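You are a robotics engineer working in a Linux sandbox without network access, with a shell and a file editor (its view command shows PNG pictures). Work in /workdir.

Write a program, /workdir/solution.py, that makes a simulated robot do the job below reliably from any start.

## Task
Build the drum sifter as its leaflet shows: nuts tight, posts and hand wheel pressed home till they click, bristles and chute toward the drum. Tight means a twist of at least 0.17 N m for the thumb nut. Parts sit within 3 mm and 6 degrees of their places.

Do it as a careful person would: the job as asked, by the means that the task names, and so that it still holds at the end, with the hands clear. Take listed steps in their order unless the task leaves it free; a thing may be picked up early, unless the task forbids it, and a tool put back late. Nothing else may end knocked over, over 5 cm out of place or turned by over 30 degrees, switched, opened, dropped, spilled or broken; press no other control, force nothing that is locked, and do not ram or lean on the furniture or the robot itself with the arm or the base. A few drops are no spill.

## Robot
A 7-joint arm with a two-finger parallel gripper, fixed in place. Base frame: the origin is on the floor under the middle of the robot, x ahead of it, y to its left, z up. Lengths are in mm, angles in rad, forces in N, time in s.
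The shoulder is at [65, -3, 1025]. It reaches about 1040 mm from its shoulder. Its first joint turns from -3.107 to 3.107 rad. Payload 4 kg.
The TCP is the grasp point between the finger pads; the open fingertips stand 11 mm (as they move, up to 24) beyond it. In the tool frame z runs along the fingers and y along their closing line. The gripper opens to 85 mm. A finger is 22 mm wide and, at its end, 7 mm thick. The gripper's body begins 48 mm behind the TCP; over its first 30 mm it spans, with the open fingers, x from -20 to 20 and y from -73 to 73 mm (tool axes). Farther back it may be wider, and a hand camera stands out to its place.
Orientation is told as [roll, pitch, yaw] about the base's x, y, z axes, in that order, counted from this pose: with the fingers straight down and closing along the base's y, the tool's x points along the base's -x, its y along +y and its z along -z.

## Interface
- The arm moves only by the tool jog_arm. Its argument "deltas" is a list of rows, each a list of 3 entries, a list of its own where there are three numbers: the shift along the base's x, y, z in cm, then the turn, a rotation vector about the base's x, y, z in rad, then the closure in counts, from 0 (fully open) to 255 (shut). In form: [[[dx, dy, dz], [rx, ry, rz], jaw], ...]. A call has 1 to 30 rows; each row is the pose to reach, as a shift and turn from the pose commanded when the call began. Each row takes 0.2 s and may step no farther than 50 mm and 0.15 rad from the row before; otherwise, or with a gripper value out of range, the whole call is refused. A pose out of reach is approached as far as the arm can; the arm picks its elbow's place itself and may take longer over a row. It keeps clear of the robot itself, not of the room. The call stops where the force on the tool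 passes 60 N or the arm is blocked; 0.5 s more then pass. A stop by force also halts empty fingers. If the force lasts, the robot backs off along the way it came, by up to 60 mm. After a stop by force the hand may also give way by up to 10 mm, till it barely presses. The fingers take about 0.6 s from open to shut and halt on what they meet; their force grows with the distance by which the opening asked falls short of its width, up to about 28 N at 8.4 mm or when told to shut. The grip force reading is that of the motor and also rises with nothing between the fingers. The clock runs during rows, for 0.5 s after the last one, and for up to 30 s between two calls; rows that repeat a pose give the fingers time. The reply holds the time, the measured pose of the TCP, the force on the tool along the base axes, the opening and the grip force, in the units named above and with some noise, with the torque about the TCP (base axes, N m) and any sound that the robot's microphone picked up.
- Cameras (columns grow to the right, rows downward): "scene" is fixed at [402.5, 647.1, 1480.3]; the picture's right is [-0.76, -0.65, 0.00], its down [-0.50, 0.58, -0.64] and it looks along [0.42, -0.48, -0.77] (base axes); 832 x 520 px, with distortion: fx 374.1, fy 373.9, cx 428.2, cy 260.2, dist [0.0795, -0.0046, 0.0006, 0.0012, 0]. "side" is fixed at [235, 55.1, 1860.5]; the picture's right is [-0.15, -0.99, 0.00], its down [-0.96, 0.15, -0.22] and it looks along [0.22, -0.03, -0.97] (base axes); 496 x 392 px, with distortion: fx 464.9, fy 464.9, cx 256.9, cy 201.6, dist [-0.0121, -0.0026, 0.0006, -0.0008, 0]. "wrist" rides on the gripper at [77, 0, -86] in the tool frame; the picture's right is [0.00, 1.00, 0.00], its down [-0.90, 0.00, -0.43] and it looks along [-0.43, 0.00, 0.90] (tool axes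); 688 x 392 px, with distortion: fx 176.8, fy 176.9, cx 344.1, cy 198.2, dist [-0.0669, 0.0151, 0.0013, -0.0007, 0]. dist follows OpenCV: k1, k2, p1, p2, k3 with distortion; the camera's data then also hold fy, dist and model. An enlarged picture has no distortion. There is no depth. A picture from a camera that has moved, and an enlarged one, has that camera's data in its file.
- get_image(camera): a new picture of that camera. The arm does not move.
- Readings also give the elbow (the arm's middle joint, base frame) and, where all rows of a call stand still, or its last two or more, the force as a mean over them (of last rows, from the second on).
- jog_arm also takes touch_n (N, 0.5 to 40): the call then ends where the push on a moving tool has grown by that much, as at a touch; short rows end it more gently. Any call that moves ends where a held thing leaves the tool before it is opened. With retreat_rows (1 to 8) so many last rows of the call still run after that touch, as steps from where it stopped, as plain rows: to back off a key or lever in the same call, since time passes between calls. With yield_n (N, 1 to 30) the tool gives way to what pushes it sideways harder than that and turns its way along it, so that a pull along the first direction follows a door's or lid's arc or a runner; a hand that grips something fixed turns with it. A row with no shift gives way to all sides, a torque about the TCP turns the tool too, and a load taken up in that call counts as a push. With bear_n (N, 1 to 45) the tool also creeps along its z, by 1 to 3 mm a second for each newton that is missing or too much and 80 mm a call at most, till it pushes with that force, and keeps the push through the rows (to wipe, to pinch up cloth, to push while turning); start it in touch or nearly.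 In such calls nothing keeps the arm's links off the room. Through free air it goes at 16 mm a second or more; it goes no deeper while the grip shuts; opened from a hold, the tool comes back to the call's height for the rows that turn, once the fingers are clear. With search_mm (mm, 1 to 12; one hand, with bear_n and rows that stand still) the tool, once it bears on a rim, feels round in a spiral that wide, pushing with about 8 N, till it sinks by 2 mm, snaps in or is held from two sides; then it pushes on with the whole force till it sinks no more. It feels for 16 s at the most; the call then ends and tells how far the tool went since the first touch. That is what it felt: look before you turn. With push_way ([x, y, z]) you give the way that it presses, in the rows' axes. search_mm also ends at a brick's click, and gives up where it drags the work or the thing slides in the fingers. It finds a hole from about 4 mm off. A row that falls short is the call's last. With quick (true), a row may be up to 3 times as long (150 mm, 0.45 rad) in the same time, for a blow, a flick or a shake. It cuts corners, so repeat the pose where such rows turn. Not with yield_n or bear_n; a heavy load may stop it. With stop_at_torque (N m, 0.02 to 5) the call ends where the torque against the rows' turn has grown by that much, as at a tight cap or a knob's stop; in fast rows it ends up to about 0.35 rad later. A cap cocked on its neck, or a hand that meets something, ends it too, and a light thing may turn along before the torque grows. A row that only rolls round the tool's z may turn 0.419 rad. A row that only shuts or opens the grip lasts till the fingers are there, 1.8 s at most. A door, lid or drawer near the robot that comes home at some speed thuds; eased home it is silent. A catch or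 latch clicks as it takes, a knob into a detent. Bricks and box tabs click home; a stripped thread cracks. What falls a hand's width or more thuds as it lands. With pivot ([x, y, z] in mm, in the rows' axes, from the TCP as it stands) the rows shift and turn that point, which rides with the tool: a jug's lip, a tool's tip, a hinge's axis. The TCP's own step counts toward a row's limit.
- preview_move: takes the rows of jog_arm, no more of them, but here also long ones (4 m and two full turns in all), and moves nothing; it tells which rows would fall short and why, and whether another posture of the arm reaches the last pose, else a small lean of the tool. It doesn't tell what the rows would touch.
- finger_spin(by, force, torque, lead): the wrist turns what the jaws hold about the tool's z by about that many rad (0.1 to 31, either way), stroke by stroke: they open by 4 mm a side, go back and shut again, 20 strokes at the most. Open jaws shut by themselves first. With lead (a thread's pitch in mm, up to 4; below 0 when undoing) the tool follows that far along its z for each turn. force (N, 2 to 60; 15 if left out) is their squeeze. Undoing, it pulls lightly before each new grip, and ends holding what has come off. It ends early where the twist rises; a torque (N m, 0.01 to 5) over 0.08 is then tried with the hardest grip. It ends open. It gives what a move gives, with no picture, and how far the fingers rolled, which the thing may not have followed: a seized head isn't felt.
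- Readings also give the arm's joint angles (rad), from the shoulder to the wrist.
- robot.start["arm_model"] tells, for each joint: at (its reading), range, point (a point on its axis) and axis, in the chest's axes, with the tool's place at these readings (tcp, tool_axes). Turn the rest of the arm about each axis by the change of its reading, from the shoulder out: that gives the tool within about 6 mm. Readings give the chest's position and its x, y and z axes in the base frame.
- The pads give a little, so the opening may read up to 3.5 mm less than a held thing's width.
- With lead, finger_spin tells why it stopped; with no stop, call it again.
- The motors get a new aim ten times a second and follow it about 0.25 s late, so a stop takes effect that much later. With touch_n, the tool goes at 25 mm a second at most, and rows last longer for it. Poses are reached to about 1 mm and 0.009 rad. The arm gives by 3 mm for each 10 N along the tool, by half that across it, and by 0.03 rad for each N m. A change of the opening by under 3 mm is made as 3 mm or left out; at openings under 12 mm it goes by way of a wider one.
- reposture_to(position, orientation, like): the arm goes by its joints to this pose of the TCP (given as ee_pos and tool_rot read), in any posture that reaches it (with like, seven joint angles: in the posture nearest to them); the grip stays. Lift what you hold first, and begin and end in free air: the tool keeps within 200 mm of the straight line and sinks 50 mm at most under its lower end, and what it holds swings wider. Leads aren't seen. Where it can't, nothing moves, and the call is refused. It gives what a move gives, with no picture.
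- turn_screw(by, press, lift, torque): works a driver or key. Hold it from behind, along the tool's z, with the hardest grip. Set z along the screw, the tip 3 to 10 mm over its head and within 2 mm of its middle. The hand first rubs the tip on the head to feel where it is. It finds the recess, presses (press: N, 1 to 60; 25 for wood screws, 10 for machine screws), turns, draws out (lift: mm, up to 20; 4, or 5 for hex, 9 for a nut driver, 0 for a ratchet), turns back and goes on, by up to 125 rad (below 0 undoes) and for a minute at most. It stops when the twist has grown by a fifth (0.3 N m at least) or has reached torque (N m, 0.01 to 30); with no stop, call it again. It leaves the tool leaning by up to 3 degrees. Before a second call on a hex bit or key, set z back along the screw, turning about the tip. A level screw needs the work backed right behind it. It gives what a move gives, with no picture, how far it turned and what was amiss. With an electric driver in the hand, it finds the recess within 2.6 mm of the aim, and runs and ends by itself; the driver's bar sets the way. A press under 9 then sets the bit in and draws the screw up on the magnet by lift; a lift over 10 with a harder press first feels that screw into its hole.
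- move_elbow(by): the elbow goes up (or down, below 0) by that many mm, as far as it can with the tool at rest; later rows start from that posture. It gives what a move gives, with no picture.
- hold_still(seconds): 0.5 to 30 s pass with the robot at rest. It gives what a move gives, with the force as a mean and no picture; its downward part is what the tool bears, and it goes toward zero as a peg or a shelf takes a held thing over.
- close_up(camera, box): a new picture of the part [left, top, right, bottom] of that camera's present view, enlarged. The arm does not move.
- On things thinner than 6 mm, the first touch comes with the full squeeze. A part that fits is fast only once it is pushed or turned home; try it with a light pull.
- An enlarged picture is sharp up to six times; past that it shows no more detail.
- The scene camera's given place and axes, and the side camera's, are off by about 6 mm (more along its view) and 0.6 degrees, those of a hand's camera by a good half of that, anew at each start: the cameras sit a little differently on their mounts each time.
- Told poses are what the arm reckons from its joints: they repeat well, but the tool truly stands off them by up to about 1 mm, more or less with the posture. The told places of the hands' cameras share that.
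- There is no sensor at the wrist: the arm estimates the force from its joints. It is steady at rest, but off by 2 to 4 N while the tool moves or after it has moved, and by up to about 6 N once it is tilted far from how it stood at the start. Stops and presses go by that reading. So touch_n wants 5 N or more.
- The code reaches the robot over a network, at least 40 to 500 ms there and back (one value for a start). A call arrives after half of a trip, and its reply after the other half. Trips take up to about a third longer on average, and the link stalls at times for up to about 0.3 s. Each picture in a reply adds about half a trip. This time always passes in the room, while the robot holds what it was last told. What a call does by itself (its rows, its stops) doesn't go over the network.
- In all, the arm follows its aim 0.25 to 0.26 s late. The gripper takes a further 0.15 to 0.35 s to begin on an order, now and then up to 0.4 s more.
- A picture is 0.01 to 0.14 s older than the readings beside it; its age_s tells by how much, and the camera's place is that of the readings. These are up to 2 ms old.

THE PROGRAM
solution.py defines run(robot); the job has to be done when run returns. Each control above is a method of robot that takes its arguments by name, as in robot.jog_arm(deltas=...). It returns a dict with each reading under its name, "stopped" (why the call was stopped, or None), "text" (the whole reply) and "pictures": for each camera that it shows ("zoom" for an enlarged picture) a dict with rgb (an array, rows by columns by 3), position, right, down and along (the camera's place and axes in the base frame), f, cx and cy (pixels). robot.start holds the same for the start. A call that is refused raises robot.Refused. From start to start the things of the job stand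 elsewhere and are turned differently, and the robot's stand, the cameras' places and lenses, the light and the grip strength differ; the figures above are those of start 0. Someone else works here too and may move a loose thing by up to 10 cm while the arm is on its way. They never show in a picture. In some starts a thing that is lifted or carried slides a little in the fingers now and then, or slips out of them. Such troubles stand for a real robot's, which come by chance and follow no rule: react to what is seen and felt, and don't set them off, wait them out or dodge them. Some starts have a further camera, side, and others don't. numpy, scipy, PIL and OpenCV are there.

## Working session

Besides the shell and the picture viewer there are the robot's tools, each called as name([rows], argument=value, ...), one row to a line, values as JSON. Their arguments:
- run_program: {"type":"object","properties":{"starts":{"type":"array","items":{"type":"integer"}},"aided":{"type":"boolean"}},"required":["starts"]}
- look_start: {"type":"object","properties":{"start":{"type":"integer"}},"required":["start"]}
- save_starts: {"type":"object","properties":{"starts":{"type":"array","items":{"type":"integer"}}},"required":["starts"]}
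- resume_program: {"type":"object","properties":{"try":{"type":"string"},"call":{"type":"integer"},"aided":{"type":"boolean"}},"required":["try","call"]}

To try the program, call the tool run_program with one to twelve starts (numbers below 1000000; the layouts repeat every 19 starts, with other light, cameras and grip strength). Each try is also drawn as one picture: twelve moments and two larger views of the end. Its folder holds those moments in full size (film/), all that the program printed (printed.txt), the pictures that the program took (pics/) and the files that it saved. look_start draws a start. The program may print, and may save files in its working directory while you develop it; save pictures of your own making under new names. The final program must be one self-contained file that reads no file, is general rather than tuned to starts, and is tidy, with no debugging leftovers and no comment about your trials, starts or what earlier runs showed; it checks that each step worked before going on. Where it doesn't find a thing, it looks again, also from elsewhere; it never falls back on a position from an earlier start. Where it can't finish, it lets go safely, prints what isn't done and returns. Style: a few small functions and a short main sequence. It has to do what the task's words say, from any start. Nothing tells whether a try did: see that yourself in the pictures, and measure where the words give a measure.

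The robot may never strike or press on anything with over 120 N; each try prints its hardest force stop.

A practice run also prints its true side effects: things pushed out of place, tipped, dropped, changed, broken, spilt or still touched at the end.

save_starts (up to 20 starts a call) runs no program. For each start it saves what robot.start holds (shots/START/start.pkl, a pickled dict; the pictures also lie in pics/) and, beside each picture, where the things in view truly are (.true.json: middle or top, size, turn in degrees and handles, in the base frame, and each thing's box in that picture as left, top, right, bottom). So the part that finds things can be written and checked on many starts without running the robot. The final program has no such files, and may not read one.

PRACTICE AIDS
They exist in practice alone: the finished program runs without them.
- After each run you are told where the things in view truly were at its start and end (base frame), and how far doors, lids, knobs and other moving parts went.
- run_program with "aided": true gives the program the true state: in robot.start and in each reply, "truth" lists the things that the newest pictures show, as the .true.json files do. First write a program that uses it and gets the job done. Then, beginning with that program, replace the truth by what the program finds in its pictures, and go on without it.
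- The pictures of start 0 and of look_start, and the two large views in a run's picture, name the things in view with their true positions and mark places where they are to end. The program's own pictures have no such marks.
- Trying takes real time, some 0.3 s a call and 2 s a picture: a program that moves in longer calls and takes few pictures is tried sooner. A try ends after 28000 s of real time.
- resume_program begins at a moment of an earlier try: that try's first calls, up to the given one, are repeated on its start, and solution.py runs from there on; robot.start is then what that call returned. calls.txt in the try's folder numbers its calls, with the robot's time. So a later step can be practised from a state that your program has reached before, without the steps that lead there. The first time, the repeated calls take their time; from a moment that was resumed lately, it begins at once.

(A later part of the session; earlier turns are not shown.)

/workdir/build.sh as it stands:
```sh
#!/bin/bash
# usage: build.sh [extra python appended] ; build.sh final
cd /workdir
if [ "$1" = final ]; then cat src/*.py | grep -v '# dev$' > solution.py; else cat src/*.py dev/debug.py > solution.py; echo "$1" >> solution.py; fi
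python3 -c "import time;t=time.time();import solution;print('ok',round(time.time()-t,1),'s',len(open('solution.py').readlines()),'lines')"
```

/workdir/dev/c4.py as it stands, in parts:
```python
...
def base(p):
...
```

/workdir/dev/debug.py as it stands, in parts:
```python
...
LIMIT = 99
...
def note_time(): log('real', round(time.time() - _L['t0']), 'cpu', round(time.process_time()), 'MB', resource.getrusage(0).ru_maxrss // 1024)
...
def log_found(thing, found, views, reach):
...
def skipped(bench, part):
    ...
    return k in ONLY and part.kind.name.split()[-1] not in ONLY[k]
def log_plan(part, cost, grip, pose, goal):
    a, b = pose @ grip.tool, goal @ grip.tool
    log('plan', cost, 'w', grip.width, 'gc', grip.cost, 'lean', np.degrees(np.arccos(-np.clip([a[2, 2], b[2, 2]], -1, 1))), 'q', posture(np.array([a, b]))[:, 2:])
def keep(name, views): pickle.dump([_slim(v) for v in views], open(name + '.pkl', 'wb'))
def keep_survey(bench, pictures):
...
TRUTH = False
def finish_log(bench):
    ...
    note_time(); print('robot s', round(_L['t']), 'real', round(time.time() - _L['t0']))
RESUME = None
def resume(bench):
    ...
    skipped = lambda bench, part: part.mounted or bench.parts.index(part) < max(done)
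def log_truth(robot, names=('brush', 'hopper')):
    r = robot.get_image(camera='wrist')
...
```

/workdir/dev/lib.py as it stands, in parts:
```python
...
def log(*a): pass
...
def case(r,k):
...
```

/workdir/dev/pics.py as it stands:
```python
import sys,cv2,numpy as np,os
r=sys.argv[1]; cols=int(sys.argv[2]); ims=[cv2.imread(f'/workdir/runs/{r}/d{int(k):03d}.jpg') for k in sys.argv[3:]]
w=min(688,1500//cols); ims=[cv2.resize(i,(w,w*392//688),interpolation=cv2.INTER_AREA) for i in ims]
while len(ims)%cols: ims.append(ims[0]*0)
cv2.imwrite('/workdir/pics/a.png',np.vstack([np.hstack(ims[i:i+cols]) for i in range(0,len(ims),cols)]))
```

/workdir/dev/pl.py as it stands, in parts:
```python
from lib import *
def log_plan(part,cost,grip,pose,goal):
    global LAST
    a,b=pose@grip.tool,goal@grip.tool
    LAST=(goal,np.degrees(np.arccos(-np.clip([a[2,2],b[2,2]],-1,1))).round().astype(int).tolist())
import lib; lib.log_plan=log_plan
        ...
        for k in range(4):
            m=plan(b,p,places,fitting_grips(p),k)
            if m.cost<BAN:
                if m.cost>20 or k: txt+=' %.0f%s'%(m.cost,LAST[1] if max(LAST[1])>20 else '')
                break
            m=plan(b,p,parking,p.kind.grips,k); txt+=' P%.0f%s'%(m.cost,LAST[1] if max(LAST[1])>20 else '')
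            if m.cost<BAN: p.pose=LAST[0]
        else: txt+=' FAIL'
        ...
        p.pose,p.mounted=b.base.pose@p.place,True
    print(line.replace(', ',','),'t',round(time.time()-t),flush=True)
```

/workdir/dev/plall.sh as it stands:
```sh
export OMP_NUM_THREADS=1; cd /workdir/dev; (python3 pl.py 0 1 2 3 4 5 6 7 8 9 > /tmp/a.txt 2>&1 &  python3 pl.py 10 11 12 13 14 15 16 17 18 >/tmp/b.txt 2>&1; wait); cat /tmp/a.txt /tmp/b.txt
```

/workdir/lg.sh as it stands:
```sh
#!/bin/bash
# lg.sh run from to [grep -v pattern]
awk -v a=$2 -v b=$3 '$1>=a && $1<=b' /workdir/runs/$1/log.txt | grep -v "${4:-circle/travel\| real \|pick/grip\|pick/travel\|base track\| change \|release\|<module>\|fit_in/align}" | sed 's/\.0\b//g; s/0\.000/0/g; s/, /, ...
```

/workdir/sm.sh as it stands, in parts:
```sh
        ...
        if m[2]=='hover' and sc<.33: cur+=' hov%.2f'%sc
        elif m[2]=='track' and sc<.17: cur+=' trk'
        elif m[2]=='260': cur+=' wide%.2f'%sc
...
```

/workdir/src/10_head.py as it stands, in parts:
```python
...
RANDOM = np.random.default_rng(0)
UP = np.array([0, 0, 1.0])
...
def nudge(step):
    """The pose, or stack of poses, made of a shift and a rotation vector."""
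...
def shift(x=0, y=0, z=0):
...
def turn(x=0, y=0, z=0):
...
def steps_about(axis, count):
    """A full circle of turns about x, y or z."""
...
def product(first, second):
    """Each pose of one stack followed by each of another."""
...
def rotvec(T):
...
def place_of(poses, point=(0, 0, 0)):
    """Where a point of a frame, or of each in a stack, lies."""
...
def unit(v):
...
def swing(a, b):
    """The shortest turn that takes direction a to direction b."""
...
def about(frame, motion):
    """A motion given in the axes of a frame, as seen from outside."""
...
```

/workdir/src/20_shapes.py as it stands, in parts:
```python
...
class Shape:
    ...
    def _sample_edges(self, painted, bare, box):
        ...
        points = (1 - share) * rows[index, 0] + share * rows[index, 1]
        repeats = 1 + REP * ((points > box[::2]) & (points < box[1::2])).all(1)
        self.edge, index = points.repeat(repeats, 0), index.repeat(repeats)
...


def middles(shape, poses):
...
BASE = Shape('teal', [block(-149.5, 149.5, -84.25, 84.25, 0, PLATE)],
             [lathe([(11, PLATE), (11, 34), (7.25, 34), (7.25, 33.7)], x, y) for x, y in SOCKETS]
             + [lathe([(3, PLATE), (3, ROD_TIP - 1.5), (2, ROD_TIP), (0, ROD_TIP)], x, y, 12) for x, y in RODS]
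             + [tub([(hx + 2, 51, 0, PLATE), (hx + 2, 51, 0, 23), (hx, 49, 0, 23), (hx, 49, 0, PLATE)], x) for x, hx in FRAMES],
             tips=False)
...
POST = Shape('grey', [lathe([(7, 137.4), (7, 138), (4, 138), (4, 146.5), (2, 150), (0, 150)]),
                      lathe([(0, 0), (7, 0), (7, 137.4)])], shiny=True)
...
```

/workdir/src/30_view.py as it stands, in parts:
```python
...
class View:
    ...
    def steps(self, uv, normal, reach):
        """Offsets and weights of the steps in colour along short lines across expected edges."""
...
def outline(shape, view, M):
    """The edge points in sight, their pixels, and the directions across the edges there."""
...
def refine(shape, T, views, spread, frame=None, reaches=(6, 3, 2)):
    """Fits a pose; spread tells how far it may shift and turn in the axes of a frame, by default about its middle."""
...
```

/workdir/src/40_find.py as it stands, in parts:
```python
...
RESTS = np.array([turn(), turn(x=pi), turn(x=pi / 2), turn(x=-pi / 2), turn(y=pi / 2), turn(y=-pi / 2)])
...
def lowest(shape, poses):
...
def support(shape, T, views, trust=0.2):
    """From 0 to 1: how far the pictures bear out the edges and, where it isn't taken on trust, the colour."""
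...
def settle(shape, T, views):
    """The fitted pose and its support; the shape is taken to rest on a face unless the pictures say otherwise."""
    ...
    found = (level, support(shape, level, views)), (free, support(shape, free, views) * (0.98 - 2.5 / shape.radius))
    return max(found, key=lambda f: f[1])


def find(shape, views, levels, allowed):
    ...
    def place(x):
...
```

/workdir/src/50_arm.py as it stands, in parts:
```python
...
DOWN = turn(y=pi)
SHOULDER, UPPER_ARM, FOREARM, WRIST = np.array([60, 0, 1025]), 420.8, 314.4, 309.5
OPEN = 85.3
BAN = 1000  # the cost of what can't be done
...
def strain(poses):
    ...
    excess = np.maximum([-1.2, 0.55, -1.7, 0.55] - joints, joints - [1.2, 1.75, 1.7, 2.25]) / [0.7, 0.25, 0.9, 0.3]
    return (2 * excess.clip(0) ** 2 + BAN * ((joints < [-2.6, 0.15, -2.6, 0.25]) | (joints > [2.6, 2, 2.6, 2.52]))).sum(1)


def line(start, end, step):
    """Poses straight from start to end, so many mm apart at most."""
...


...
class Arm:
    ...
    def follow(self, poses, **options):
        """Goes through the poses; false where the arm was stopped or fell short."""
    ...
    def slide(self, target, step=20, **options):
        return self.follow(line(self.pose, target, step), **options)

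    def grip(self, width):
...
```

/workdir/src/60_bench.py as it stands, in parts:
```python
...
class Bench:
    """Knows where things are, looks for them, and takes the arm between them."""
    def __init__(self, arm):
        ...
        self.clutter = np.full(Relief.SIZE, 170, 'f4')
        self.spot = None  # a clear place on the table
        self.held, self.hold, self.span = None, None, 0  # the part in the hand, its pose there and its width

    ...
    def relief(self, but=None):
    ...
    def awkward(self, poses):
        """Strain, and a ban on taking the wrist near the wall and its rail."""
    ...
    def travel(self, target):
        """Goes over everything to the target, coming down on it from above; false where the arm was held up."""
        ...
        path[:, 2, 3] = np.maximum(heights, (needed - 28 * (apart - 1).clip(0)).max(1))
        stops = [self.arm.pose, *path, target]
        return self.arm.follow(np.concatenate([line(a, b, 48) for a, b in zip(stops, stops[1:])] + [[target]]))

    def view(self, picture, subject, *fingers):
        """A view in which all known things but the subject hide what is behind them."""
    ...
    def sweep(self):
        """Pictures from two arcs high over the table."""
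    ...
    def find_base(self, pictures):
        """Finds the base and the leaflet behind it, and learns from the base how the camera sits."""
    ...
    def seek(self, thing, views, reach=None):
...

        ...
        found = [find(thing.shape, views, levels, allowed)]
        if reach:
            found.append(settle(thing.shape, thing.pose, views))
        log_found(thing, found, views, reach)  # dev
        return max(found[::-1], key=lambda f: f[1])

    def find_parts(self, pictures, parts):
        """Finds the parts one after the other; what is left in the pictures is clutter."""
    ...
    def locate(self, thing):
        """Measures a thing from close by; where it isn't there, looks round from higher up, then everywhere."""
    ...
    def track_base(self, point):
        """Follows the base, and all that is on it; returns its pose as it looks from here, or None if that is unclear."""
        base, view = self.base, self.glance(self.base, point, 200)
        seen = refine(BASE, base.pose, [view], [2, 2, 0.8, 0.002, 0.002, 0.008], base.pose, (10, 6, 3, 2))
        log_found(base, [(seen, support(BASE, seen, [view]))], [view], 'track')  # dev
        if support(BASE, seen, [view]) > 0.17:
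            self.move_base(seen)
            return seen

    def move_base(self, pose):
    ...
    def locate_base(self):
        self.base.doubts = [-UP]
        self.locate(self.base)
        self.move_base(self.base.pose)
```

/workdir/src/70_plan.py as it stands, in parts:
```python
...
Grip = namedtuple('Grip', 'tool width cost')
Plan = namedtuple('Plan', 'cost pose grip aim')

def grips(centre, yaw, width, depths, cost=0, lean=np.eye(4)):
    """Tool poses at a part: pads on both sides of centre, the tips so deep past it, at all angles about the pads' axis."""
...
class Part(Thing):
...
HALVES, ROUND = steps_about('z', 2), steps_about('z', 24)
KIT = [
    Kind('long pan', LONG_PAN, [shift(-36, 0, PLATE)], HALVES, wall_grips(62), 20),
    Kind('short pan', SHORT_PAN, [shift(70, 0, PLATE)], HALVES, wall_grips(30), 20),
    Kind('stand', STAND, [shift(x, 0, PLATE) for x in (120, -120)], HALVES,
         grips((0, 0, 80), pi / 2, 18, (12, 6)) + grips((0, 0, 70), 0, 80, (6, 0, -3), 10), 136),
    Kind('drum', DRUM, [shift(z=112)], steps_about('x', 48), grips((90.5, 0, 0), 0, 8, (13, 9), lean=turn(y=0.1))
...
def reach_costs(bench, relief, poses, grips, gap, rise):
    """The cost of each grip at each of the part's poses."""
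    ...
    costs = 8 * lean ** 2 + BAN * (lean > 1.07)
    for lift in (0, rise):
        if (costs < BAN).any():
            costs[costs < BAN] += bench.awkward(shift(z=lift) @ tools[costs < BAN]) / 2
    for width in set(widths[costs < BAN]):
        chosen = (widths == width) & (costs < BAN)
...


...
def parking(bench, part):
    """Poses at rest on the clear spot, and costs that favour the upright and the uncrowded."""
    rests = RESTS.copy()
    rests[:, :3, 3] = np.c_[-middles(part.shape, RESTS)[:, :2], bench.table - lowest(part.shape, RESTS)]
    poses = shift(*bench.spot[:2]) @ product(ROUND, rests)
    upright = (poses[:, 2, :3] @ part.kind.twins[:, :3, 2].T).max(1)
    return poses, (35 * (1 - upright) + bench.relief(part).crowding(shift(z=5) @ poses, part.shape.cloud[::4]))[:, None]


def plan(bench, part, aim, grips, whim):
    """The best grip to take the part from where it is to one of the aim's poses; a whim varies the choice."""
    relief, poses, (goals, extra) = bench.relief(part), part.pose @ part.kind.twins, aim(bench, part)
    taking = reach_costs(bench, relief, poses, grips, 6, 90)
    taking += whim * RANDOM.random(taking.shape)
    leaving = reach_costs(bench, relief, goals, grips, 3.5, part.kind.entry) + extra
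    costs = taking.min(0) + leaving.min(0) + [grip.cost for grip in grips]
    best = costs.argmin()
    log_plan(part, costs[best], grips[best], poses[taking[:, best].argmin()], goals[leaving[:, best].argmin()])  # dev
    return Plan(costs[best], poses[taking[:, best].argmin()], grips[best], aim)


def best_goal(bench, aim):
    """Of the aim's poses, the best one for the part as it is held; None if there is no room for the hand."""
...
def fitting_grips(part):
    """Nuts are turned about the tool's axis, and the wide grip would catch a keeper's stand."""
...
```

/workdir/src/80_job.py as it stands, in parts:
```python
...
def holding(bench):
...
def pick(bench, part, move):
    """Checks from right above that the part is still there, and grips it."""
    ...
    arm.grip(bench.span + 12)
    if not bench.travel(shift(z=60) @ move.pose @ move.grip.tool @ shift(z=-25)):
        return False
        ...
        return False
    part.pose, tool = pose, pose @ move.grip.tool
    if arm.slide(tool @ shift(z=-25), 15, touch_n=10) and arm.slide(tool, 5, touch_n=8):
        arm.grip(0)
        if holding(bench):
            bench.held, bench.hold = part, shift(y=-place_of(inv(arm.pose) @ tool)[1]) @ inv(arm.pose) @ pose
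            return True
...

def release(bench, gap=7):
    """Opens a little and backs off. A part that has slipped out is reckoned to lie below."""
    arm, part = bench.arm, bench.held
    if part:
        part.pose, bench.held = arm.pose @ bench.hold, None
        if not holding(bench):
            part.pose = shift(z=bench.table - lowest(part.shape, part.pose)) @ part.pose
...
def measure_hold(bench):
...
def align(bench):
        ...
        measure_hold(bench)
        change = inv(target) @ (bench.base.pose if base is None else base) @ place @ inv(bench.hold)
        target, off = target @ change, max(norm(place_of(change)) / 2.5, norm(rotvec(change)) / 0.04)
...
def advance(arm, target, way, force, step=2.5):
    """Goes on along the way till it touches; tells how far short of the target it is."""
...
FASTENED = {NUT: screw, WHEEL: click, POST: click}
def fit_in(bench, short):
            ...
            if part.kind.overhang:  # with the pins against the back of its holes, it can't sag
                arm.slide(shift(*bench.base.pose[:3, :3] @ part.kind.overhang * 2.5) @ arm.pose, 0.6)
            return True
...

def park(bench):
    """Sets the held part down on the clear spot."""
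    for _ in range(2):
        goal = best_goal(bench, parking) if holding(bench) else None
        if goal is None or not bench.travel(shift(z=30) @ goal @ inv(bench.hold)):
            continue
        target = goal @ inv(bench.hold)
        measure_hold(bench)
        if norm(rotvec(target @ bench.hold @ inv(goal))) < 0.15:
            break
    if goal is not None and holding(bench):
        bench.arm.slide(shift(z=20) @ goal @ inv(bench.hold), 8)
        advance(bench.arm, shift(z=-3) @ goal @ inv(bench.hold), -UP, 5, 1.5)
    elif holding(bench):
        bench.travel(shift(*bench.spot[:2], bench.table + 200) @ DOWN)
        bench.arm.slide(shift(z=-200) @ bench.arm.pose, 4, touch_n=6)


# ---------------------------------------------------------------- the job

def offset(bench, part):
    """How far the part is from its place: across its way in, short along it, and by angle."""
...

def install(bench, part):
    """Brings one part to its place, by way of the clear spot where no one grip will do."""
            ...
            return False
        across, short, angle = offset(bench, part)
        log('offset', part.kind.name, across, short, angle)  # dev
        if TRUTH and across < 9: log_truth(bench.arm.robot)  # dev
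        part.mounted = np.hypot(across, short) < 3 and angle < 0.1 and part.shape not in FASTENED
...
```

View /workdir/pics/a.png

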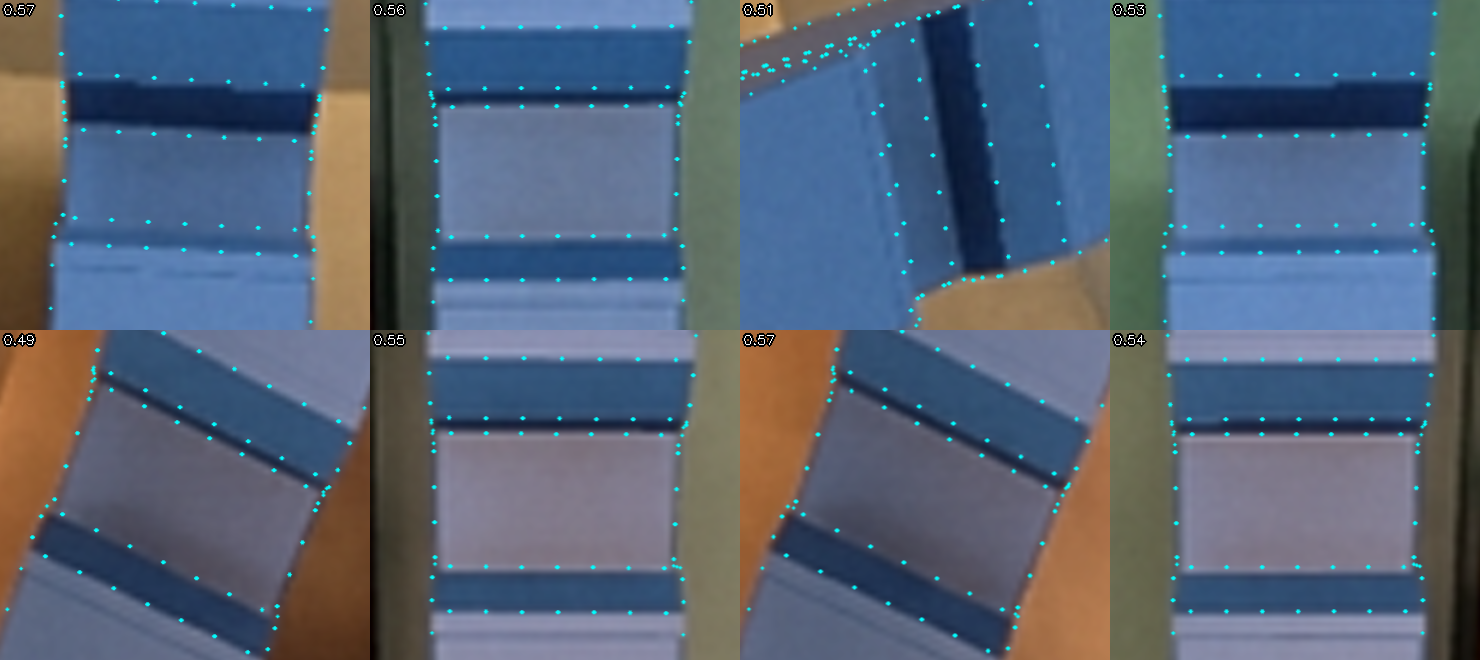

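```bash
cd /workdir; sed -i '/^import os; REP/d; s/repeats = 1 + REP \*/repeats = 1 + 3 */' src/20_shapes.py; cd dev; cat > q6.py <<'E'
from lib import *
import re
def m(T,v):
    pts,uv,n=outline(BASE,v,inv(v.camera)@T)
    if len(pts)<6: return len(pts),0
    off,w=v.steps(uv,n,3); return len(pts),(w*np.exp(-0.5*(off/(0.5+0.4*v.f/norm(middles(BASE,inv(v.camera)@T))))**2)).max(1).mean()
print(BASE.sharp.sum())
for r in sys.argv[1:]:
    o=[]
    for l in open(f'../runs/{r}/log.txt'):
        g=re.search(r'found base track .*pics \[(\d+)',l)
        if not g: continue
        d=case(r,int(g[1])); v=d['views'][0]; T=d['found'][0][0]
        W=T@nudge([*RANDOM.normal(size=2)*25,0,0,0,0.05]); W=refine(BASE,W,[v],[2,2,.8,.002,.002,.008],W,(10,6,3,2))
        n,a=m(T,v); o.append('%d:%d/%d'%(n,100*a,100*m(W,v)[1]))
    print(r,*o)
E
python3 q6.py 019_start6 019_start4 019_start14; python3 pics.py 019_start6 3 98 118 148 168 203 219
```

```text
856
019_start6 238:74/31 219:73/15 373:77/13 238:71/27 197:70/24 304:67/22 589:71/17 587:72/19 567:70/12 463:74/18 457:75/33 449:65/12 175:62/16 145:61/12 215:58/33 174:66/22 156:60/19 158:63/18 204:55/31 2:0/0 3:0/30 112:54/44 693:54/31 679:56/33 727:59/29 621:59/35 607:60/27 666:58/43 734:52/36 733:53/36 777:56/24 752:57/28 437:44/38 447:46/33 455:52/24 464:53/31 680:39/26 679:38/19 631:64/33 612:63/32 577:39/32 580:41/29 689:52/35 643:55/24 694:53/27 683:53/27 264:57/33 265:59/37 347:51/35 578:44/39 584:44/37 592:46/38
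019_start4 177:79/14 161:77/25 355:74/12 190:76/13 187:73/20 286:76/21 506:69/12 518:70/15 495:70/9 400:69/31 385:65/31 385:65/18 391:66/16 363:68/17 166:66/14 140:68/29 187:63/31 390:65/25 386:65/17 444:65/27 349:71/17 356:72/32 397:71/20 182:68/21 173:64/10 453:71/21 433:73/22 117:50/24 122:41/20
019_start14 647:74/32 311:79/36 305:80/21 542:76/9 497:75/9 391:75/31 374:76/74 592:74/17 548:74/28 200:66/11 188:72/13 284:68/42 247:63/44 242:65/13 301:68/46 58:52/18 56:48/18 59:60/29 204:52/34 363:68/15 331:69/25 363:67/36
```

View /workdir/pics/a.png

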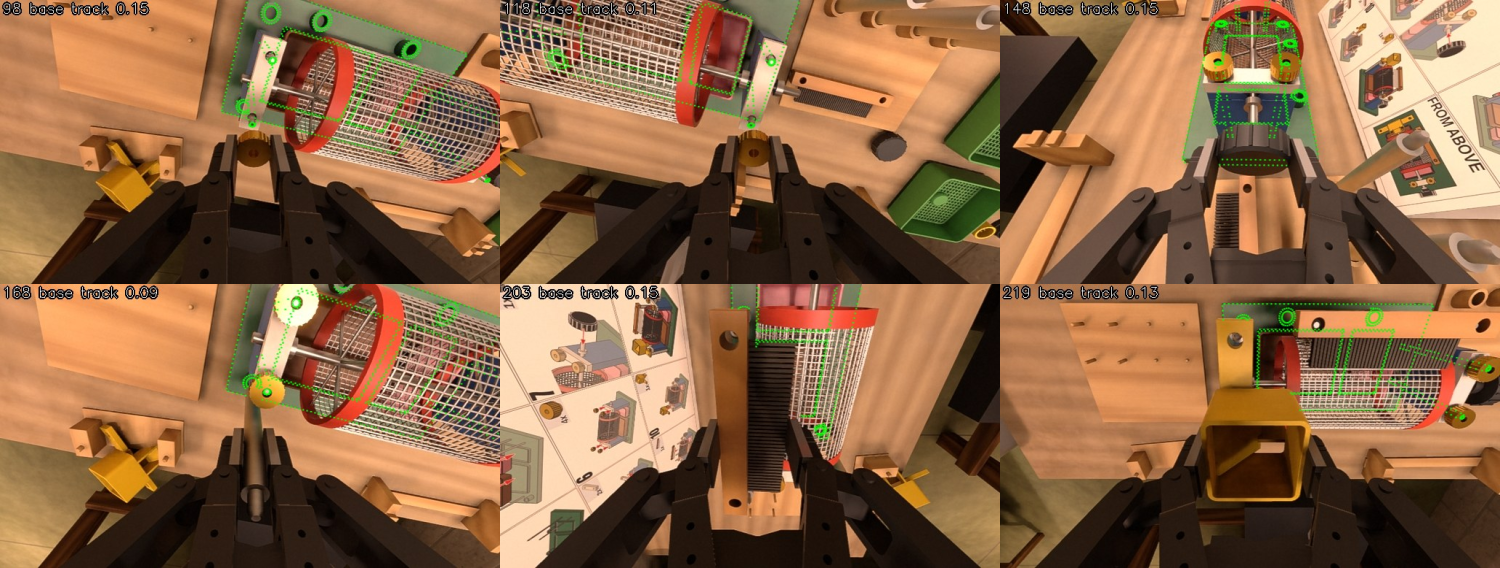

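```bash
cd /workdir; ./lg.sh 019_start6 1600 1661 'circle/travel\| real \|found base\|pick/' 230 | tail -16; echo; ./lg.sh 019_start4 290 369 'circle/travel\| real \|found base\|pick/\|travel' 210 | tail -32
```

```text
 1623   . travel/straighten [449.9,-10.5,1044.1] F [0.3,1.8,0.7] w 48.1 q [0.4,-0.7,1.6,0.1] out of reach,approached as far as the arm can: row 1
 1628   . travel/straighten [575.2,-25.5,1002.4] F [-0.3,2.2,-0.1] w 48.1 q [0.4,-0.6,1.8,-0.7] out of reach,approached as far as the arm can: row 1
 1633   . travel/straighten [546.7,-12.9,977.5] F [0,3.2,-1.2] w 48.1 q [0.3,-0.6,1.6,-1.9] out of reach,approached as far as the arm can: row 1
 1640 goal 10.6
 1647   . align/travel [526.5,-109.3,874.7] F [0.8,1.9,0.1] w 48.1 q [-0.9,-0.1,1.4,2] 
 1647 hold 0 0.64/0.55 <-0.1 -0.1 -1.3 | -0.012 0.006 0.006> pic 157
 1647 change <0.1 0.2 1.3 | 0.012 -0.006 -0.006>
 1648   . fit_in/align [525.9,-107.1,859.6] F [0.5,3.2,1.5] w 48.1 q [-0.9,-0.1,1.4,2.1] 
 1651   . lay/advance [526.4,-96.3,859.9] F [-0.3,2.3,0.3] w 48.1 q [-0.9,-0.1,1.4,2.1] stopped in row 9 TOUCH
 1651 short 20.2
 1657   . lay/feel [526.5,-77.8,862.5] F [-0.8,-0.4,-0.3] w 48.1 q [-0.9,-0.1,1.3,2] went: [0.5,18.4,2.8] heard: snap stopped in row 3: it sank and bears again,or is held from two sides
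 1658   . lay/advance [526.5,-77.8,862.5] F [-0.7,0.2,-0.1] w 48.1 q [-0.9,-0.1,1.3,2] stopped in row 3 TOUCH
 1658 short 1.66
 1660   . release/grip [526.5,-77.8,862.4] F [-0.6,1,0.3] w 54.8 q [-0.9,-0.1,1.3,2] 
 1661   . <module>/release [526.7,-102.9,898.3] F [0.2,2.1,-1] w 54.8 q [-0.9,-0.1,1.5,2] 
 1661 ==== PART post <-120 60 18 | 0 0 0>

  297 change <1.7 0.4 -6.1 | 0 0.044 0.005>
  297 goal 0.755
  299 hold 0 0.58/0.49 <-0.6 -0.3 0.1 | -0.001 -0.014 0.001> pic 37
  299 change <0.4 0.2 0.1 | 0.001 0.014 0>
  300   . fit_in/align [570.8,266,992.1] F [-1.5,0.4,-1.4] w 18 q [0.3,0,0.9,-0.5] 
  303   . lay/advance [571.1,266.1,980.4] F [-0.8,-0.7,0.6] w 18 q [0.3,0,0.9,-0.5] stopped in row 9 TOUCH
  303 short 124
  320   . lay/feel [568.4,265,979.9] F [-0.8,-2.3,6.6] w 18 q [0.3,0,0.9,-0.5] went: [-2.9,-1,-0.4]
  321   . lay/advance [567.8,266.2,979] F [-1.4,-1,-0.3] w 18 q [0.3,0,0.9,-0.5] stopped in row 4 TOUCH
  321 short 122
  330   . lay/feel [568.5,261.7,964.4] F [0,-0.7,0.7] w 18 q [0.2,0,0.8,-0.5] went: [1.3,-5.2,-13.5] stopped in row 3: it sank and bears again,or is held from two sides
  332   . lay/advance [568,261.7,964.4] F [-1,-0.6,0.7] w 18 q [0.2,0,0.8,-0.5] stopped in row 4 TOUCH
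  332 short 108
  333   . fit_in [572.1,265.9,992.2] F [-1.5,0.6,-2.2] w 18 q [0.3,0,0.9,-0.5] 
  333 goal 0.826
  335 hold 0 0.56/0.48 <0.8 0.5 -0.1 | 0.002 -0.003 0.001> pic 39
  335 change <-0.7 -0.6 0.2 | -0.002 0.002 -0.001>
  336   . fit_in/align [570.7,265.2,992.7] F [-1.4,0,-2.1] w 18 q [0.2,0,0.9,-0.5] 
  336 hold 0 0.55/0.47 <-0.2 -0.3 -0.3 | -0 0.001 -0.001> pic 41
  336 change <0.1 0.5 0.4 | -0 -0.001 0.002>
  337   . fit_in/align [570.8,266.4,991.1] F [-1.3,0.5,-0.3] w 18 q [0.3,0.1,0.9,-0.6] 
  340   . lay/advance [571.2,265.8,979.9] F [-0.4,-0.1,1.8] w 18 q [0.3,0,0.9,-0.6] stopped in row 10 TOUCH
  340 short 124
  355   . lay/feel [568.3,265.5,899.5] F [-1.3,-0.4,-0.1] w 18 q [0.2,0.1,0.7,-0.6] went: [-3.1,-0.4,-80.4]
  360   . lay/advance [568.8,265.7,854.9] F [-1.6,-1.3,4.2] w 18 q [0.2,0.1,0.5,-0.6] 
  360 short -1.07
  362   . release/grip [568.6,265.7,855.1] F [-0.9,-1,0.4] w 25.2 q [0.2,0.1,0.5,-0.6] 
  364   . <module>/release [558.1,264.9,900.7] F [-1.8,0.9,0.7] w 25.2 q [0.2,0.1,0.6,-0.6] 
  369 found stand 105 [0.63,0.63] <575.1 266.3 758 | 0 -0 1.573> moved [2,0.2,1.3] pics [43,44]
  369 offset stand 0.217 -0.0721 0525
  369 truth [('brush',[552,-101,758],0),('hopper',[375,431,787],0)]
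  369 ==== PART drum <0 0 112 | 0 0 0>
```

```bash
cd /workdir; ./lg.sh 019_start14 606 720 'circle/travel\| real \|found base\|pick/\|travel\|change' 170 | grep -v "truth" | tail -34; python3 - <<'E'
import re
def sub(f,a,b):
    s=open(f).read(); assert a in s,(f,a); open(f,'w').write(s.replace(a,b))
A,B,P,J='src/50_arm.py','src/60_bench.py','src/70_plan.py','src/80_job.py'
sub(A,'''def line(start, end, step):''','''def within_reach(poses):
    """The same poses, drawn in toward the shoulder where the arm is too short for them."""
    poses = np.array(poses)
    arm = place_of(poses, (0, 0, -WRIST)) - SHOULDER
    excess = norm(arm[:, :2], axis=1) - np.sqrt((REACH ** 2 - arm[:, 2] ** 2).clip(0))
    poses[:, :2, 3] -= unit(arm[:, :2]) * excess.clip(0)[:, None]
    return poses


def line(start, end, step):''')
sub(A,"SHOULDER, UPPER_ARM, FOREARM, WRIST = np.array([60, 0, 1025]), 420.8, 314.4, 309.5","SHOULDER, UPPER_ARM, FOREARM, WRIST, REACH = np.array([60, 0, 1025]), 420.8, 314.4, 309.5, 729")
sub(A,"[-2.6, 0.15, -2.6, 0.25]","[-2.6, 0.15, -2.6, 0.26]")
sub(A,"return self.follow(line(self.pose, target, step), **options)","return self.follow(line(self.pose, within_reach([target])[0], step), **options)")
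sub(B,"stops = [self.arm.pose, *path, target]\n        return self.arm.follow(np.concatenate([line(a, b, 48) for a, b in zip(stops, stops[1:])] + [[target]]))",
 "stops = [self.arm.pose, *within_reach([*path, target])]\n        return self.arm.follow(np.concatenate([line(a, b, 48) for a, b in zip(stops, stops[1:])] + [stops[-1:]]))")
sub(B,'''        if reach:
            found.append(settle(thing.shape, thing.pose, views))
''','''        if reach:
            pose, score = settle(thing.shape, thing.pose, views)
            found.append((pose, 1.07 * score))
''')
sub(B,"        return max(found[::-1], key=lambda f: f[1])\n\n    def find_parts","        return max(found, key=lambda f: f[1])\n\n    def find_parts")
sub(B,'''        """Follows the base, and all that is on it; returns its pose as it looks from here, or None if that is unclear."""''',
'''        """Follows the base, and all that is on it; returns its pose as it looks from here, or None if it has left."""''')
sub(B,'''        log_found(base, [(seen, support(BASE, seen, [view]))], [view], 'track')  # dev
        if support(BASE, seen, [view]) > 0.17:
            self.move_base(seen)
            return seen
''','''        log_found(base, [(seen, support(BASE, seen, [view], 1))], [view], 'track')  # dev
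        if support(BASE, seen, [view], 1) > 0.3:
            self.move_base(seen)
            return seen
        mostly_hidden = len(outline(BASE, view, inv(view.camera) @ seen)[0]) < 180
        return base.pose if mostly_hidden else None
''')
sub(B,'''        self.locate(self.base)
        self.move_base(self.base.pose)''','''        self.locate(self.base)
        self.base.doubts = []
        self.move_base(self.base.pose)''')
sub(P,"Plan = namedtuple('Plan', 'cost pose grip aim')","""Plan = namedtuple('Plan', 'cost pose grip skew aim')
SKEWS = about(shift(z=18), nudge(np.outer([0, -0.25, 0.25], np.eye(6)[3])))  # of the hand at a part; closing rights the part
SETTINGS = np.concatenate([RESTS, about(steps_about('z', 4), turn(x=0.26))])  # from the last ones it tips upright""")
sub(P,'''    for lift in (0, rise):
        if (costs < BAN).any():
            costs[costs < BAN] += bench.awkward(shift(z=lift) @ tools[costs < BAN]) / 2
''','''    costs += np.maximum(bench.awkward(tools), bench.awkward(within_reach(shift(z=rise) @ tools)))
''')
sub(P,'''    rests = RESTS.copy()
    rests[:, :3, 3] = np.c_[-middles(part.shape, RESTS)[:, :2], bench.table - lowest(part.shape, RESTS)]
    poses = shift(*bench.spot[:2]) @ product(ROUND, rests)
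    upright = (poses[:, 2, :3] @ part.kind.twins[:, :3, 2].T).max(1)
    return poses, (35 * (1 - upright) + bench.relief(part).crowding(shift(z=5) @ poses, part.shape.cloud[::4]))[:, None]
''','''    poses = product(ROUND, SETTINGS)
    poses[:, :3, 3] = np.c_[bench.spot[:2] - middles(part.shape, poses)[:, :2], bench.table - lowest(part.shape, poses)]
    upright = (poses[:, 2, :3] @ part.kind.twins[:, :3, 2].T).max(1)
    crowding = bench.relief(part).crowding(shift(z=5) @ poses, part.shape.cloud[::4])
    return poses, (np.minimum(400 * (1 - upright), 150) + crowding)[:, None]
''')
sub(P,'''    taking = reach_costs(bench, relief, poses, grips, 6, 90)
    taking += whim * RANDOM.random(taking.shape)
    leaving = reach_costs(bench, relief, goals, grips, 3.5, part.kind.entry) + extra
    costs = taking.min(0) + leaving.min(0) + [grip.cost for grip in grips]
    best = costs.argmin()
    log_plan(part, costs[best], grips[best], poses[taking[:, best].argmin()], goals[leaving[:, best].argmin()])  # dev
    return Plan(costs[best], poses[taking[:, best].argmin()], grips[best], aim)
''','''    taking = np.concatenate([reach_costs(bench, relief, poses, [grip._replace(tool=grip.tool @ skew) for grip in grips], 6, 80)
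                             + 200 * norm(rotvec(skew)) for skew in SKEWS])
    taking += whim * RANDOM.random(taking.shape)
    leaving = reach_costs(bench, relief, goals, grips, 3.5, part.kind.entry) + extra
    costs = taking.min(0) + leaving.min(0) + [grip.cost for grip in grips]
    best = costs.argmin()
    skew, twin = divmod(taking[:, best].argmin(), len(poses))
    log_plan(part, costs[best], grips[best], poses[twin], goals[leaving[:, best].argmin()], skew)  # dev
    return Plan(costs[best], poses[twin], grips[best], SKEWS[skew], aim)
''')
sub(J,"if not bench.travel(shift(z=60) @ move.pose @ move.grip.tool @ shift(z=-25)):","if not bench.travel(shift(z=60) @ move.pose @ move.grip.tool @ move.skew @ shift(z=-25)):")
sub(J,"part.pose, tool = pose, pose @ move.grip.tool\n","part.pose, tool = pose, pose @ move.grip.tool @ move.skew\n")
sub(J,"bench.held, bench.hold = part, shift(y=-place_of(inv(arm.pose) @ tool)[1]) @ inv(arm.pose) @ pose","bench.held, bench.hold = part, move.skew @ shift(y=-place_of(inv(arm.pose) @ tool)[1]) @ inv(arm.pose) @ pose")
sub('dev/debug.py',"def log_plan(part, cost, grip, pose, goal):","def log_plan(part, cost, grip, pose, goal, skew):")
sub('dev/debug.py',"log('plan', cost, 'w',","log('plan', cost, 'skew', skew, 'w',")
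sub('dev/pl.py',"def log_plan(part,cost,grip,pose,goal):","def log_plan(part,cost,grip,pose,goal,skew):")
sub('dev/pl.py',".round().astype(int).tolist())",".round().astype(int).tolist()+[grip.width,'s'*bool(skew),'up%.2f'%(goal@part.kind.twins)[:,2,2].max()])")
sub('dev/pl.py',"LAST[1] if max(LAST[1])>20 else ''","LAST[1] if max(LAST[1][:2])>20 or LAST[1][3] else ''")
sub('dev/pl.py',"if m.cost<BAN: p.pose=LAST[0]","if m.cost<BAN:\n                T=LAST[0]\n                if .9<T[2,2]<.99: T=about(shift(*middles(p.shape,T)),swing(T[:3,2],UP))@T; T=shift(z=740-lowest(p.shape,T))@T\n                p.pose=T")
sub('dev/pl.py',"line.replace(', ',',')","line.replace(', ',',').replace(\"'\",'').replace(',,up1.00','')")
E
bash dev/plall.sh
```

```text
  628   . pick [419.2,569.8,814.9] F [-0.4,0.5,-0.2] w 70 q [-0.2,0.2,1.3,-0.9] 
  630   . pick [419.2,570,790.8] F [-0.2,1.7,0.1] w 70 q [-0.2,0.2,1.2,-0.9] 
  633   . <module> [419,570.1,825] F [-0.1,1.3,-3.1] w 58 q [-0.2,0.2,1.2,-0.9] 
  633 goal 2.21
  646 goal 2.21
  651 hold 2 0.47/0.50 <-4.4 1.2 5.7 | 0.006 0.007 -0.001> pic 83
  651 goal 2.15
  653 hold 0 0.61/0.52 <-0.1 -0.1 0.5 | 0.002 -0.001 0> pic 85
  655   . fit_in/align [574.3,249.8,968.4] F [1.2,2.9,-1.4] w 58 q [-0.1,-0.5,1.1,1.6] 
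  658   . lay/advance [575.8,250,946.6] F [0,1.5,3.5] w 58 q [-0.1,-0.5,1,1.6] 
  658 short -0.11
  660   . fit_in [575.7,249.4,946.4] F [1.5,4.4,3.2] w 58 q [-0.1,-0.5,1,1.6] 
  662   . release/grip [575.7,249.4,946.3] F [0.7,2.4,-1] w 64.8 q [-0.1,-0.5,1,1.6] 
  663   . <module>/release [575.7,231.8,988.7] F [0.8,2.1,-1.9] w 64.8 q [-0.1,-0.5,1.1,1.6] 
  669 found hopper 116 [0.6,0.56] <577 252.4 905.7 | 0.119 0.116 -1.569> moved [0.2,-0.3,-0.3] pics [87,88]
  669 offset hopper 1.75 -0.615 0.15
  669 plan 0.449 w 56 gc 0 lean [8.6,0] q [[0.2,1.2,0.3,1.3],[-0,1.3,0.5,1.2]]
  678 found hopper hover [0.68] <575 252.8 905.8 | 0.119 0.116 -1.570> moved [-2,0.4,0.2] pics [89]
  681   . pick [573.9,244.7,963.3] F [-0.2,1.2,-0.5] w 68 q [0.4,-0.4,1.3,-0.1] 
  683   . pick [575.4,247.3,939.3] F [-0.8,1,-0.4] w 68 q [0.4,-0.4,1.2,-0.1] 
  686   . <module> [575.5,246.8,975] F [-0.6,1.7,-2.8] w 56 q [0.4,-0.4,1.3,-0.2] 
  686 goal 0121
  688 hold 0 0.62/0.53 <0.4 -0.3 -0.6 | 0.001 0.009 0.001> pic 91
  690   . fit_in/align [576.8,253.7,962.1] F [0.8,-0.4,-1.1] w 56 q [0.5,-0.3,1.4,-0.3] 
  690 hold 0 0.63/0.53 <0.1 -0.4 -0.5 | 0.003 -0.001 0.004> pic 93
  692   . fit_in/align [577,253.6,962.3] F [0.6,-0.4,-1.3] w 56 q [0.5,-0.3,1.4,-0.3] 
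  696   . lay/advance [576.6,253.5,941.6] F [-0.5,0.4,0.3] w 56 q [0.5,-0.3,1.3,-0.2] stopped in row 14 TOUCH
  696 short 1.87
  698   . fit_in [576.4,252.6,941.9] F [0,1.6,1.4] w 56 q [0.5,-0.3,1.3,-0.2] 
  699   . release/grip [575.8,251.5,940.7] F [-0.4,1.3,-1] w 62.8 q [0.5,-0.3,1.3,-0.2] 
  701   . <module>/release [576.6,251.4,991.4] F [0.3,1.1,-3.1] w 62.8 q [0.5,-0.3,1.5,-0.3] 
  708 found hopper 116 [0.71,0.71] <575.5 252.7 906.7 | 0.078 0.070 -1.568> moved [-0.4,-0.8,-1.8] pics [95,96]
  708 offset hopper 1.99 0.396 0.0946
  711   . _run_code/<module> [533.5,276.1,1049.8] F [0.5,-1.1,-1.6] w 62.8 q [0.2,0.4,1.4,0.3] 
0: | keeper 21 | nut 64[0,0,23,s,up1.00] | nut 62[0,0,23,s,up1.00] | wheel 22[30,60,48,,up-0.00] t 2
1: | keeper P33[30,30,80] 5 | nut P12[30,30,23] 0 | nut P32[12,45,23] 0 t 4
2: | keeper 89[15,15,18,s,up1.00] | keeper P41[30,15,80,,up0.97] 9 | wheel 24[45,52,48,,up-0.00] t 2
3: | nut 65[0,0,23,s,up1.00] | nut P17[30,30,23] 0 | wheel 23[31,60,48,,up-0.00] t 2
4: | keeper 61[0,0,18,s,up1.00] | nut 60[0,0,23,s,up1.00] | nut P56[33,45,23,,up0.97] 0 t 2
5: | nut 62[0,0,23,s,up1.00] | wheel 22[30,60,48,,up0.00] t 2
6: | nut 56[0,0,23,s,up1.00] t 2
7: | nut 56[0,0,23,s,up1.00] | wheel 22[30,60,48,,up-0.00] t 2
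8: | keeper P60[45,30,80,,up0.97] 11 | nut 65[0,0,23,s,up1.00] | wheel 21[45,45,48,,up-0.00] t 3
9: | nut P11 2 | nut 64[0,0,23,s,up1.00] | nut 55[0,0,23,s,up1.00] | wheel 21[45,52,48,,up-0.00] t 2
10: | nut P16[30,30,23] 0 | nut P33[45,45,23] 0 | wheel 22[30,60,48,,up0.00] t 4
11: | nut P33[30,45,23,,up0.97] 2 t 2
12: | nut 62[0,0,23,s,up1.00] | nut 51[0,0,23,s,up1.00] | wheel 22[35,60,48,,up-0.00] t 2
13: | nut 66[0,0,23,s,up1.00] t 2
14: | nut P20[30,30,23] 0 | hopper 22[1,30,58] t 2
15: | keeper 20 | nut 55[0,0,23,s,up1.00] | nut 58[0,0,23,s,up1.00] t 2
16: | keeper 34[30,30,18] t 2
17: | nut 55[0,0,23,s,up1.00] | wheel 22[30,60,48,,up-0.00] t 2
18: | keeper P29[30,30,18] 6 | wheel 24[45,52,48,,up-0.00] t 3
```

```bash
cd /workdir; python3 - <<'E'
def sub(f,a,b):
    s=open(f).read(); assert a in s,(f,a); open(f,'w').write(s.replace(a,b))
A,B,P,J='src/50_arm.py','src/60_bench.py','src/70_plan.py','src/80_job.py'
s=open(J).read()
i,j=s.index('def park(bench):'),s.index('# ---------------------------------------------------------------- the job')
s=s[:i]+'''def park(bench):
    """Sets the held part down on the clear spot, or failing that right below."""
    arm, shape = bench.arm, bench.held.shape
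    for _ in range(3):
        goal = best_goal(bench, parking)
        if goal is None:
            goal = shift(*bench.spot) @ DOWN @ bench.hold
            goal = shift(z=bench.table - lowest(shape, goal)) @ goal
        target = goal @ inv(bench.hold)
        arrived = bench.travel(shift(z=30) @ target)
        if not holding(bench):
            return
        measure_hold(bench)
        if arrived and norm(rotvec(target @ bench.hold @ inv(goal))) < 0.15:
            arm.slide(shift(z=20) @ goal @ inv(bench.hold), 8)
            break
    advance(arm, shift(z=bench.table - 3 - lowest(shape, arm.pose @ bench.hold)) @ arm.pose, -UP, 5, 1.5)


'''+s[j:]
i=s.index('def install(bench, part):')
s=s[:i]+'''def choose_move(bench, part, attempt):
    """Straight to the part's place, or first to the clear spot where that is much easier."""
    direct = plan(bench, part, places, fitting_grips(part), attempt)
    if direct.cost < 45 or attempt and direct.cost < BAN:
        return direct
    detour = plan(bench, part, parking, part.kind.grips, attempt)
    return detour if detour.cost + 30 < direct.cost else direct


def handle(bench, part, attempt):
    """Checks whether the part is in its place; if not, takes it there or a step on the way."""
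    across, short, angle = offset(bench, part)
    log('offset', part.kind.name, across, short, angle)  # dev
    if TRUTH and across < 9: log_truth(bench.arm.robot)  # dev
    part.mounted = part.shape not in FASTENED and np.hypot(across, short) < 3 and angle < 0.07 + 0.004 * attempt
    if part.mounted:
        return
    started = part.shape in FASTENED and across < 4 and short < part.kind.entry and angle < 0.2
    move = choose_move(bench, part, attempt + started)
    if move.cost > BAN or not pick(bench, part, move):
        return
    if not started:
        bench.arm.slide(shift(z=35) @ bench.arm.pose, 8)
    placed = holding(bench) and move.aim is places and fit_in(bench, short if started else None)
    if holding(bench) and not placed:
        park(bench)
    release(bench)


def install(bench, part):
    """Keeps at one part till it is seen, heard or felt to be in its place."""
    for attempt in range(10):
        try:
            if not bench.locate(part):
                return False
            handle(bench, part, attempt)
        except bench.arm.robot.Refused as refusal:
            print('Refused:', refusal)
            if bench.held:
                park(bench)
            release(bench)
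        if part.mounted:
            part.pose = bench.base.pose @ part.place
            return True
    return False


def survey(bench):
    """Finds the base and the parts, the largest first."""
    for _ in range(3):
        pictures = bench.sweep()
        if bench.find_base(pictures):
            bench.parts = [Part(kind, place) for kind in KIT for place in kind.places]
            bench.find_parts(pictures, sorted(bench.parts, key=lambda part: -part.shape.radius * (part.shape is not POST)))
            keep_survey(bench, pictures)  # dev
            return True
    return False


def run(robot):
    bench = Bench(Arm(robot))
    if not survey(bench):
        print('Not done: the base was not found.')
        return
    if LIMIT == 0: return finish_log(bench)  # dev
    for part in bench.parts:
        if skipped(bench, part): continue  # dev
        log('==== PART', part.kind.name, part.place); note_time()  # dev
        if not install(bench, part):
            print(f'Not done: the {part.kind.name} and all after it.')
            break
    bench.arm.slide(shift(z=1050 - bench.arm.pose[2, 3]) @ bench.arm.pose, 40)
    finish_log(bench)  # dev
'''
open(J,'w').write(s)
sub(J,"arm.slide(shift(*bench.base.pose[:3, :3] @ part.kind.overhang * 2.5) @ arm.pose, 0.6)","arm.slide(shift(*bench.base.pose[:3, :3] @ part.kind.overhang * 2.5 + 1.5 * way) @ arm.pose, 0.6)")
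sub(J,"""    if part:
        part.pose, bench.held = arm.pose @ bench.hold, None
""","""    if part:
        part.pose, bench.held = arm.pose @ bench.hold, None
""")
sub(J,"""    across, short, angle = offset(bench, part)
    log('offset'""","""    across, short, angle = offset(bench, part)
    bench.spot = part.middle if bench.spot is None else bench.spot
    log('offset'""")
sub(B,"self.spot = None  # a clear place on the table","self.spot = None  # a clear place on the table: where the first part lay")
sub(J,"change = inv(target) @ (bench.base.pose if base is None else base) @ place @ inv(bench.hold)","change = inv(target) @ (bench.base.pose if base is None else base) @ place @ inv(bench.hold)")
s=open('dev/debug.py').read()
i,j=s.index('RESUME = None'),s.index('def log_truth')
open('dev/debug.py','w').write(s[:i]+s[j:])
sub('sm.sh',"m[2]=='track' and sc<.17","m[2]=='track' and sc<.3")
sub('dev/pl.py',"m=plan(b,p,places,fitting_grips(p),k)\n            if m.cost<BAN:","m=choose_move(b,p,k)\n            if m.aim is places and m.cost<BAN:")
sub('dev/pl.py',"m=plan(b,p,parking,p.kind.grips,k); txt","txt")
E
sed -n '/^def fit_in/,/^def park/p' src/80_job.py | head -5; ./build.sh ''; bash dev/plall.sh | cut -c1-150
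```

```text
def fit_in(bench, short):
    """Puts the held part in its place; short is how far it has to go if it is part of the way in already."""
    arm, part = bench.arm, bench.held
    way = bench.base.pose[:3, :3] @ part.kind.way
    for attempt in range(3):
ok 1.7 s 1366 lines
0: | keeper 21 | nut P14 0 | nut P5 0 | wheel 22[30,60,48,,up-0.00] t 3
1: | keeper P33[30,30,80] 5 | nut P12[30,30,23] 0 | nut P32[12,45,23] 0 t 4
2: | keeper 89[15,15,18,s,up1.00] | keeper P41[30,15,80,,up0.97] 9 | wheel 24[45,52,48,,up-0.00] t 4
3: | nut P7 0 | nut P17[30,30,23] 0 | wheel 23[31,60,48,,up-0.00] t 3
4: | keeper P23 5 | nut P9 0 | nut P56[33,45,23,,up0.97] 0 t 4
5: | nut P10 3 | wheel 22[30,60,48,,up0.00] t 3
6: | nut P4 1 t 3
7: | nut P12 1 | wheel 22[30,60,48,,up-0.00] t 3
8: | keeper P60[45,30,80,,up0.97] 11 | nut P16 4 | wheel 21[45,45,48,,up-0.00] t 3
9: | nut P11 2 | nut P10 1 | nut P15[30,30,23] 1 | wheel 21[45,52,48,,up-0.00] t 4
10: | nut P16[30,30,23] 0 | nut P33[45,45,23] 0 | wheel 22[30,60,48,,up0.00] t 3
11: | nut P33[30,45,23,,up0.97] 2 t 3
12: | nut P12 1 | nut P3 1 | wheel 22[35,60,48,,up-0.00] t 3
13: | nut P19[30,30,23] 2 t 3
14: | nut P20[30,30,23] 0 | hopper 22[1,30,58] t 3
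15: | keeper 20 | nut P4 2 | nut P11 2 t 3
16: | keeper 34[30,30,18] t 2
17: | nut P3 1 | wheel 22[30,60,48,,up-0.00] t 3
18: | keeper P29[30,30,18] 6 | wheel 24[45,52,48,,up-0.00] t 3
```

```bash
cd /workdir; sed -i 's/    if move.cost > BAN or not pick(bench, part, move):/    if move.cost > BAN or started and move.aim is parking or not pick(bench, part, move):/' src/80_job.py; ./build.sh ''; cp -r src /tmp/src_022
```

```text
ok 1.6 s 1366 lines
```

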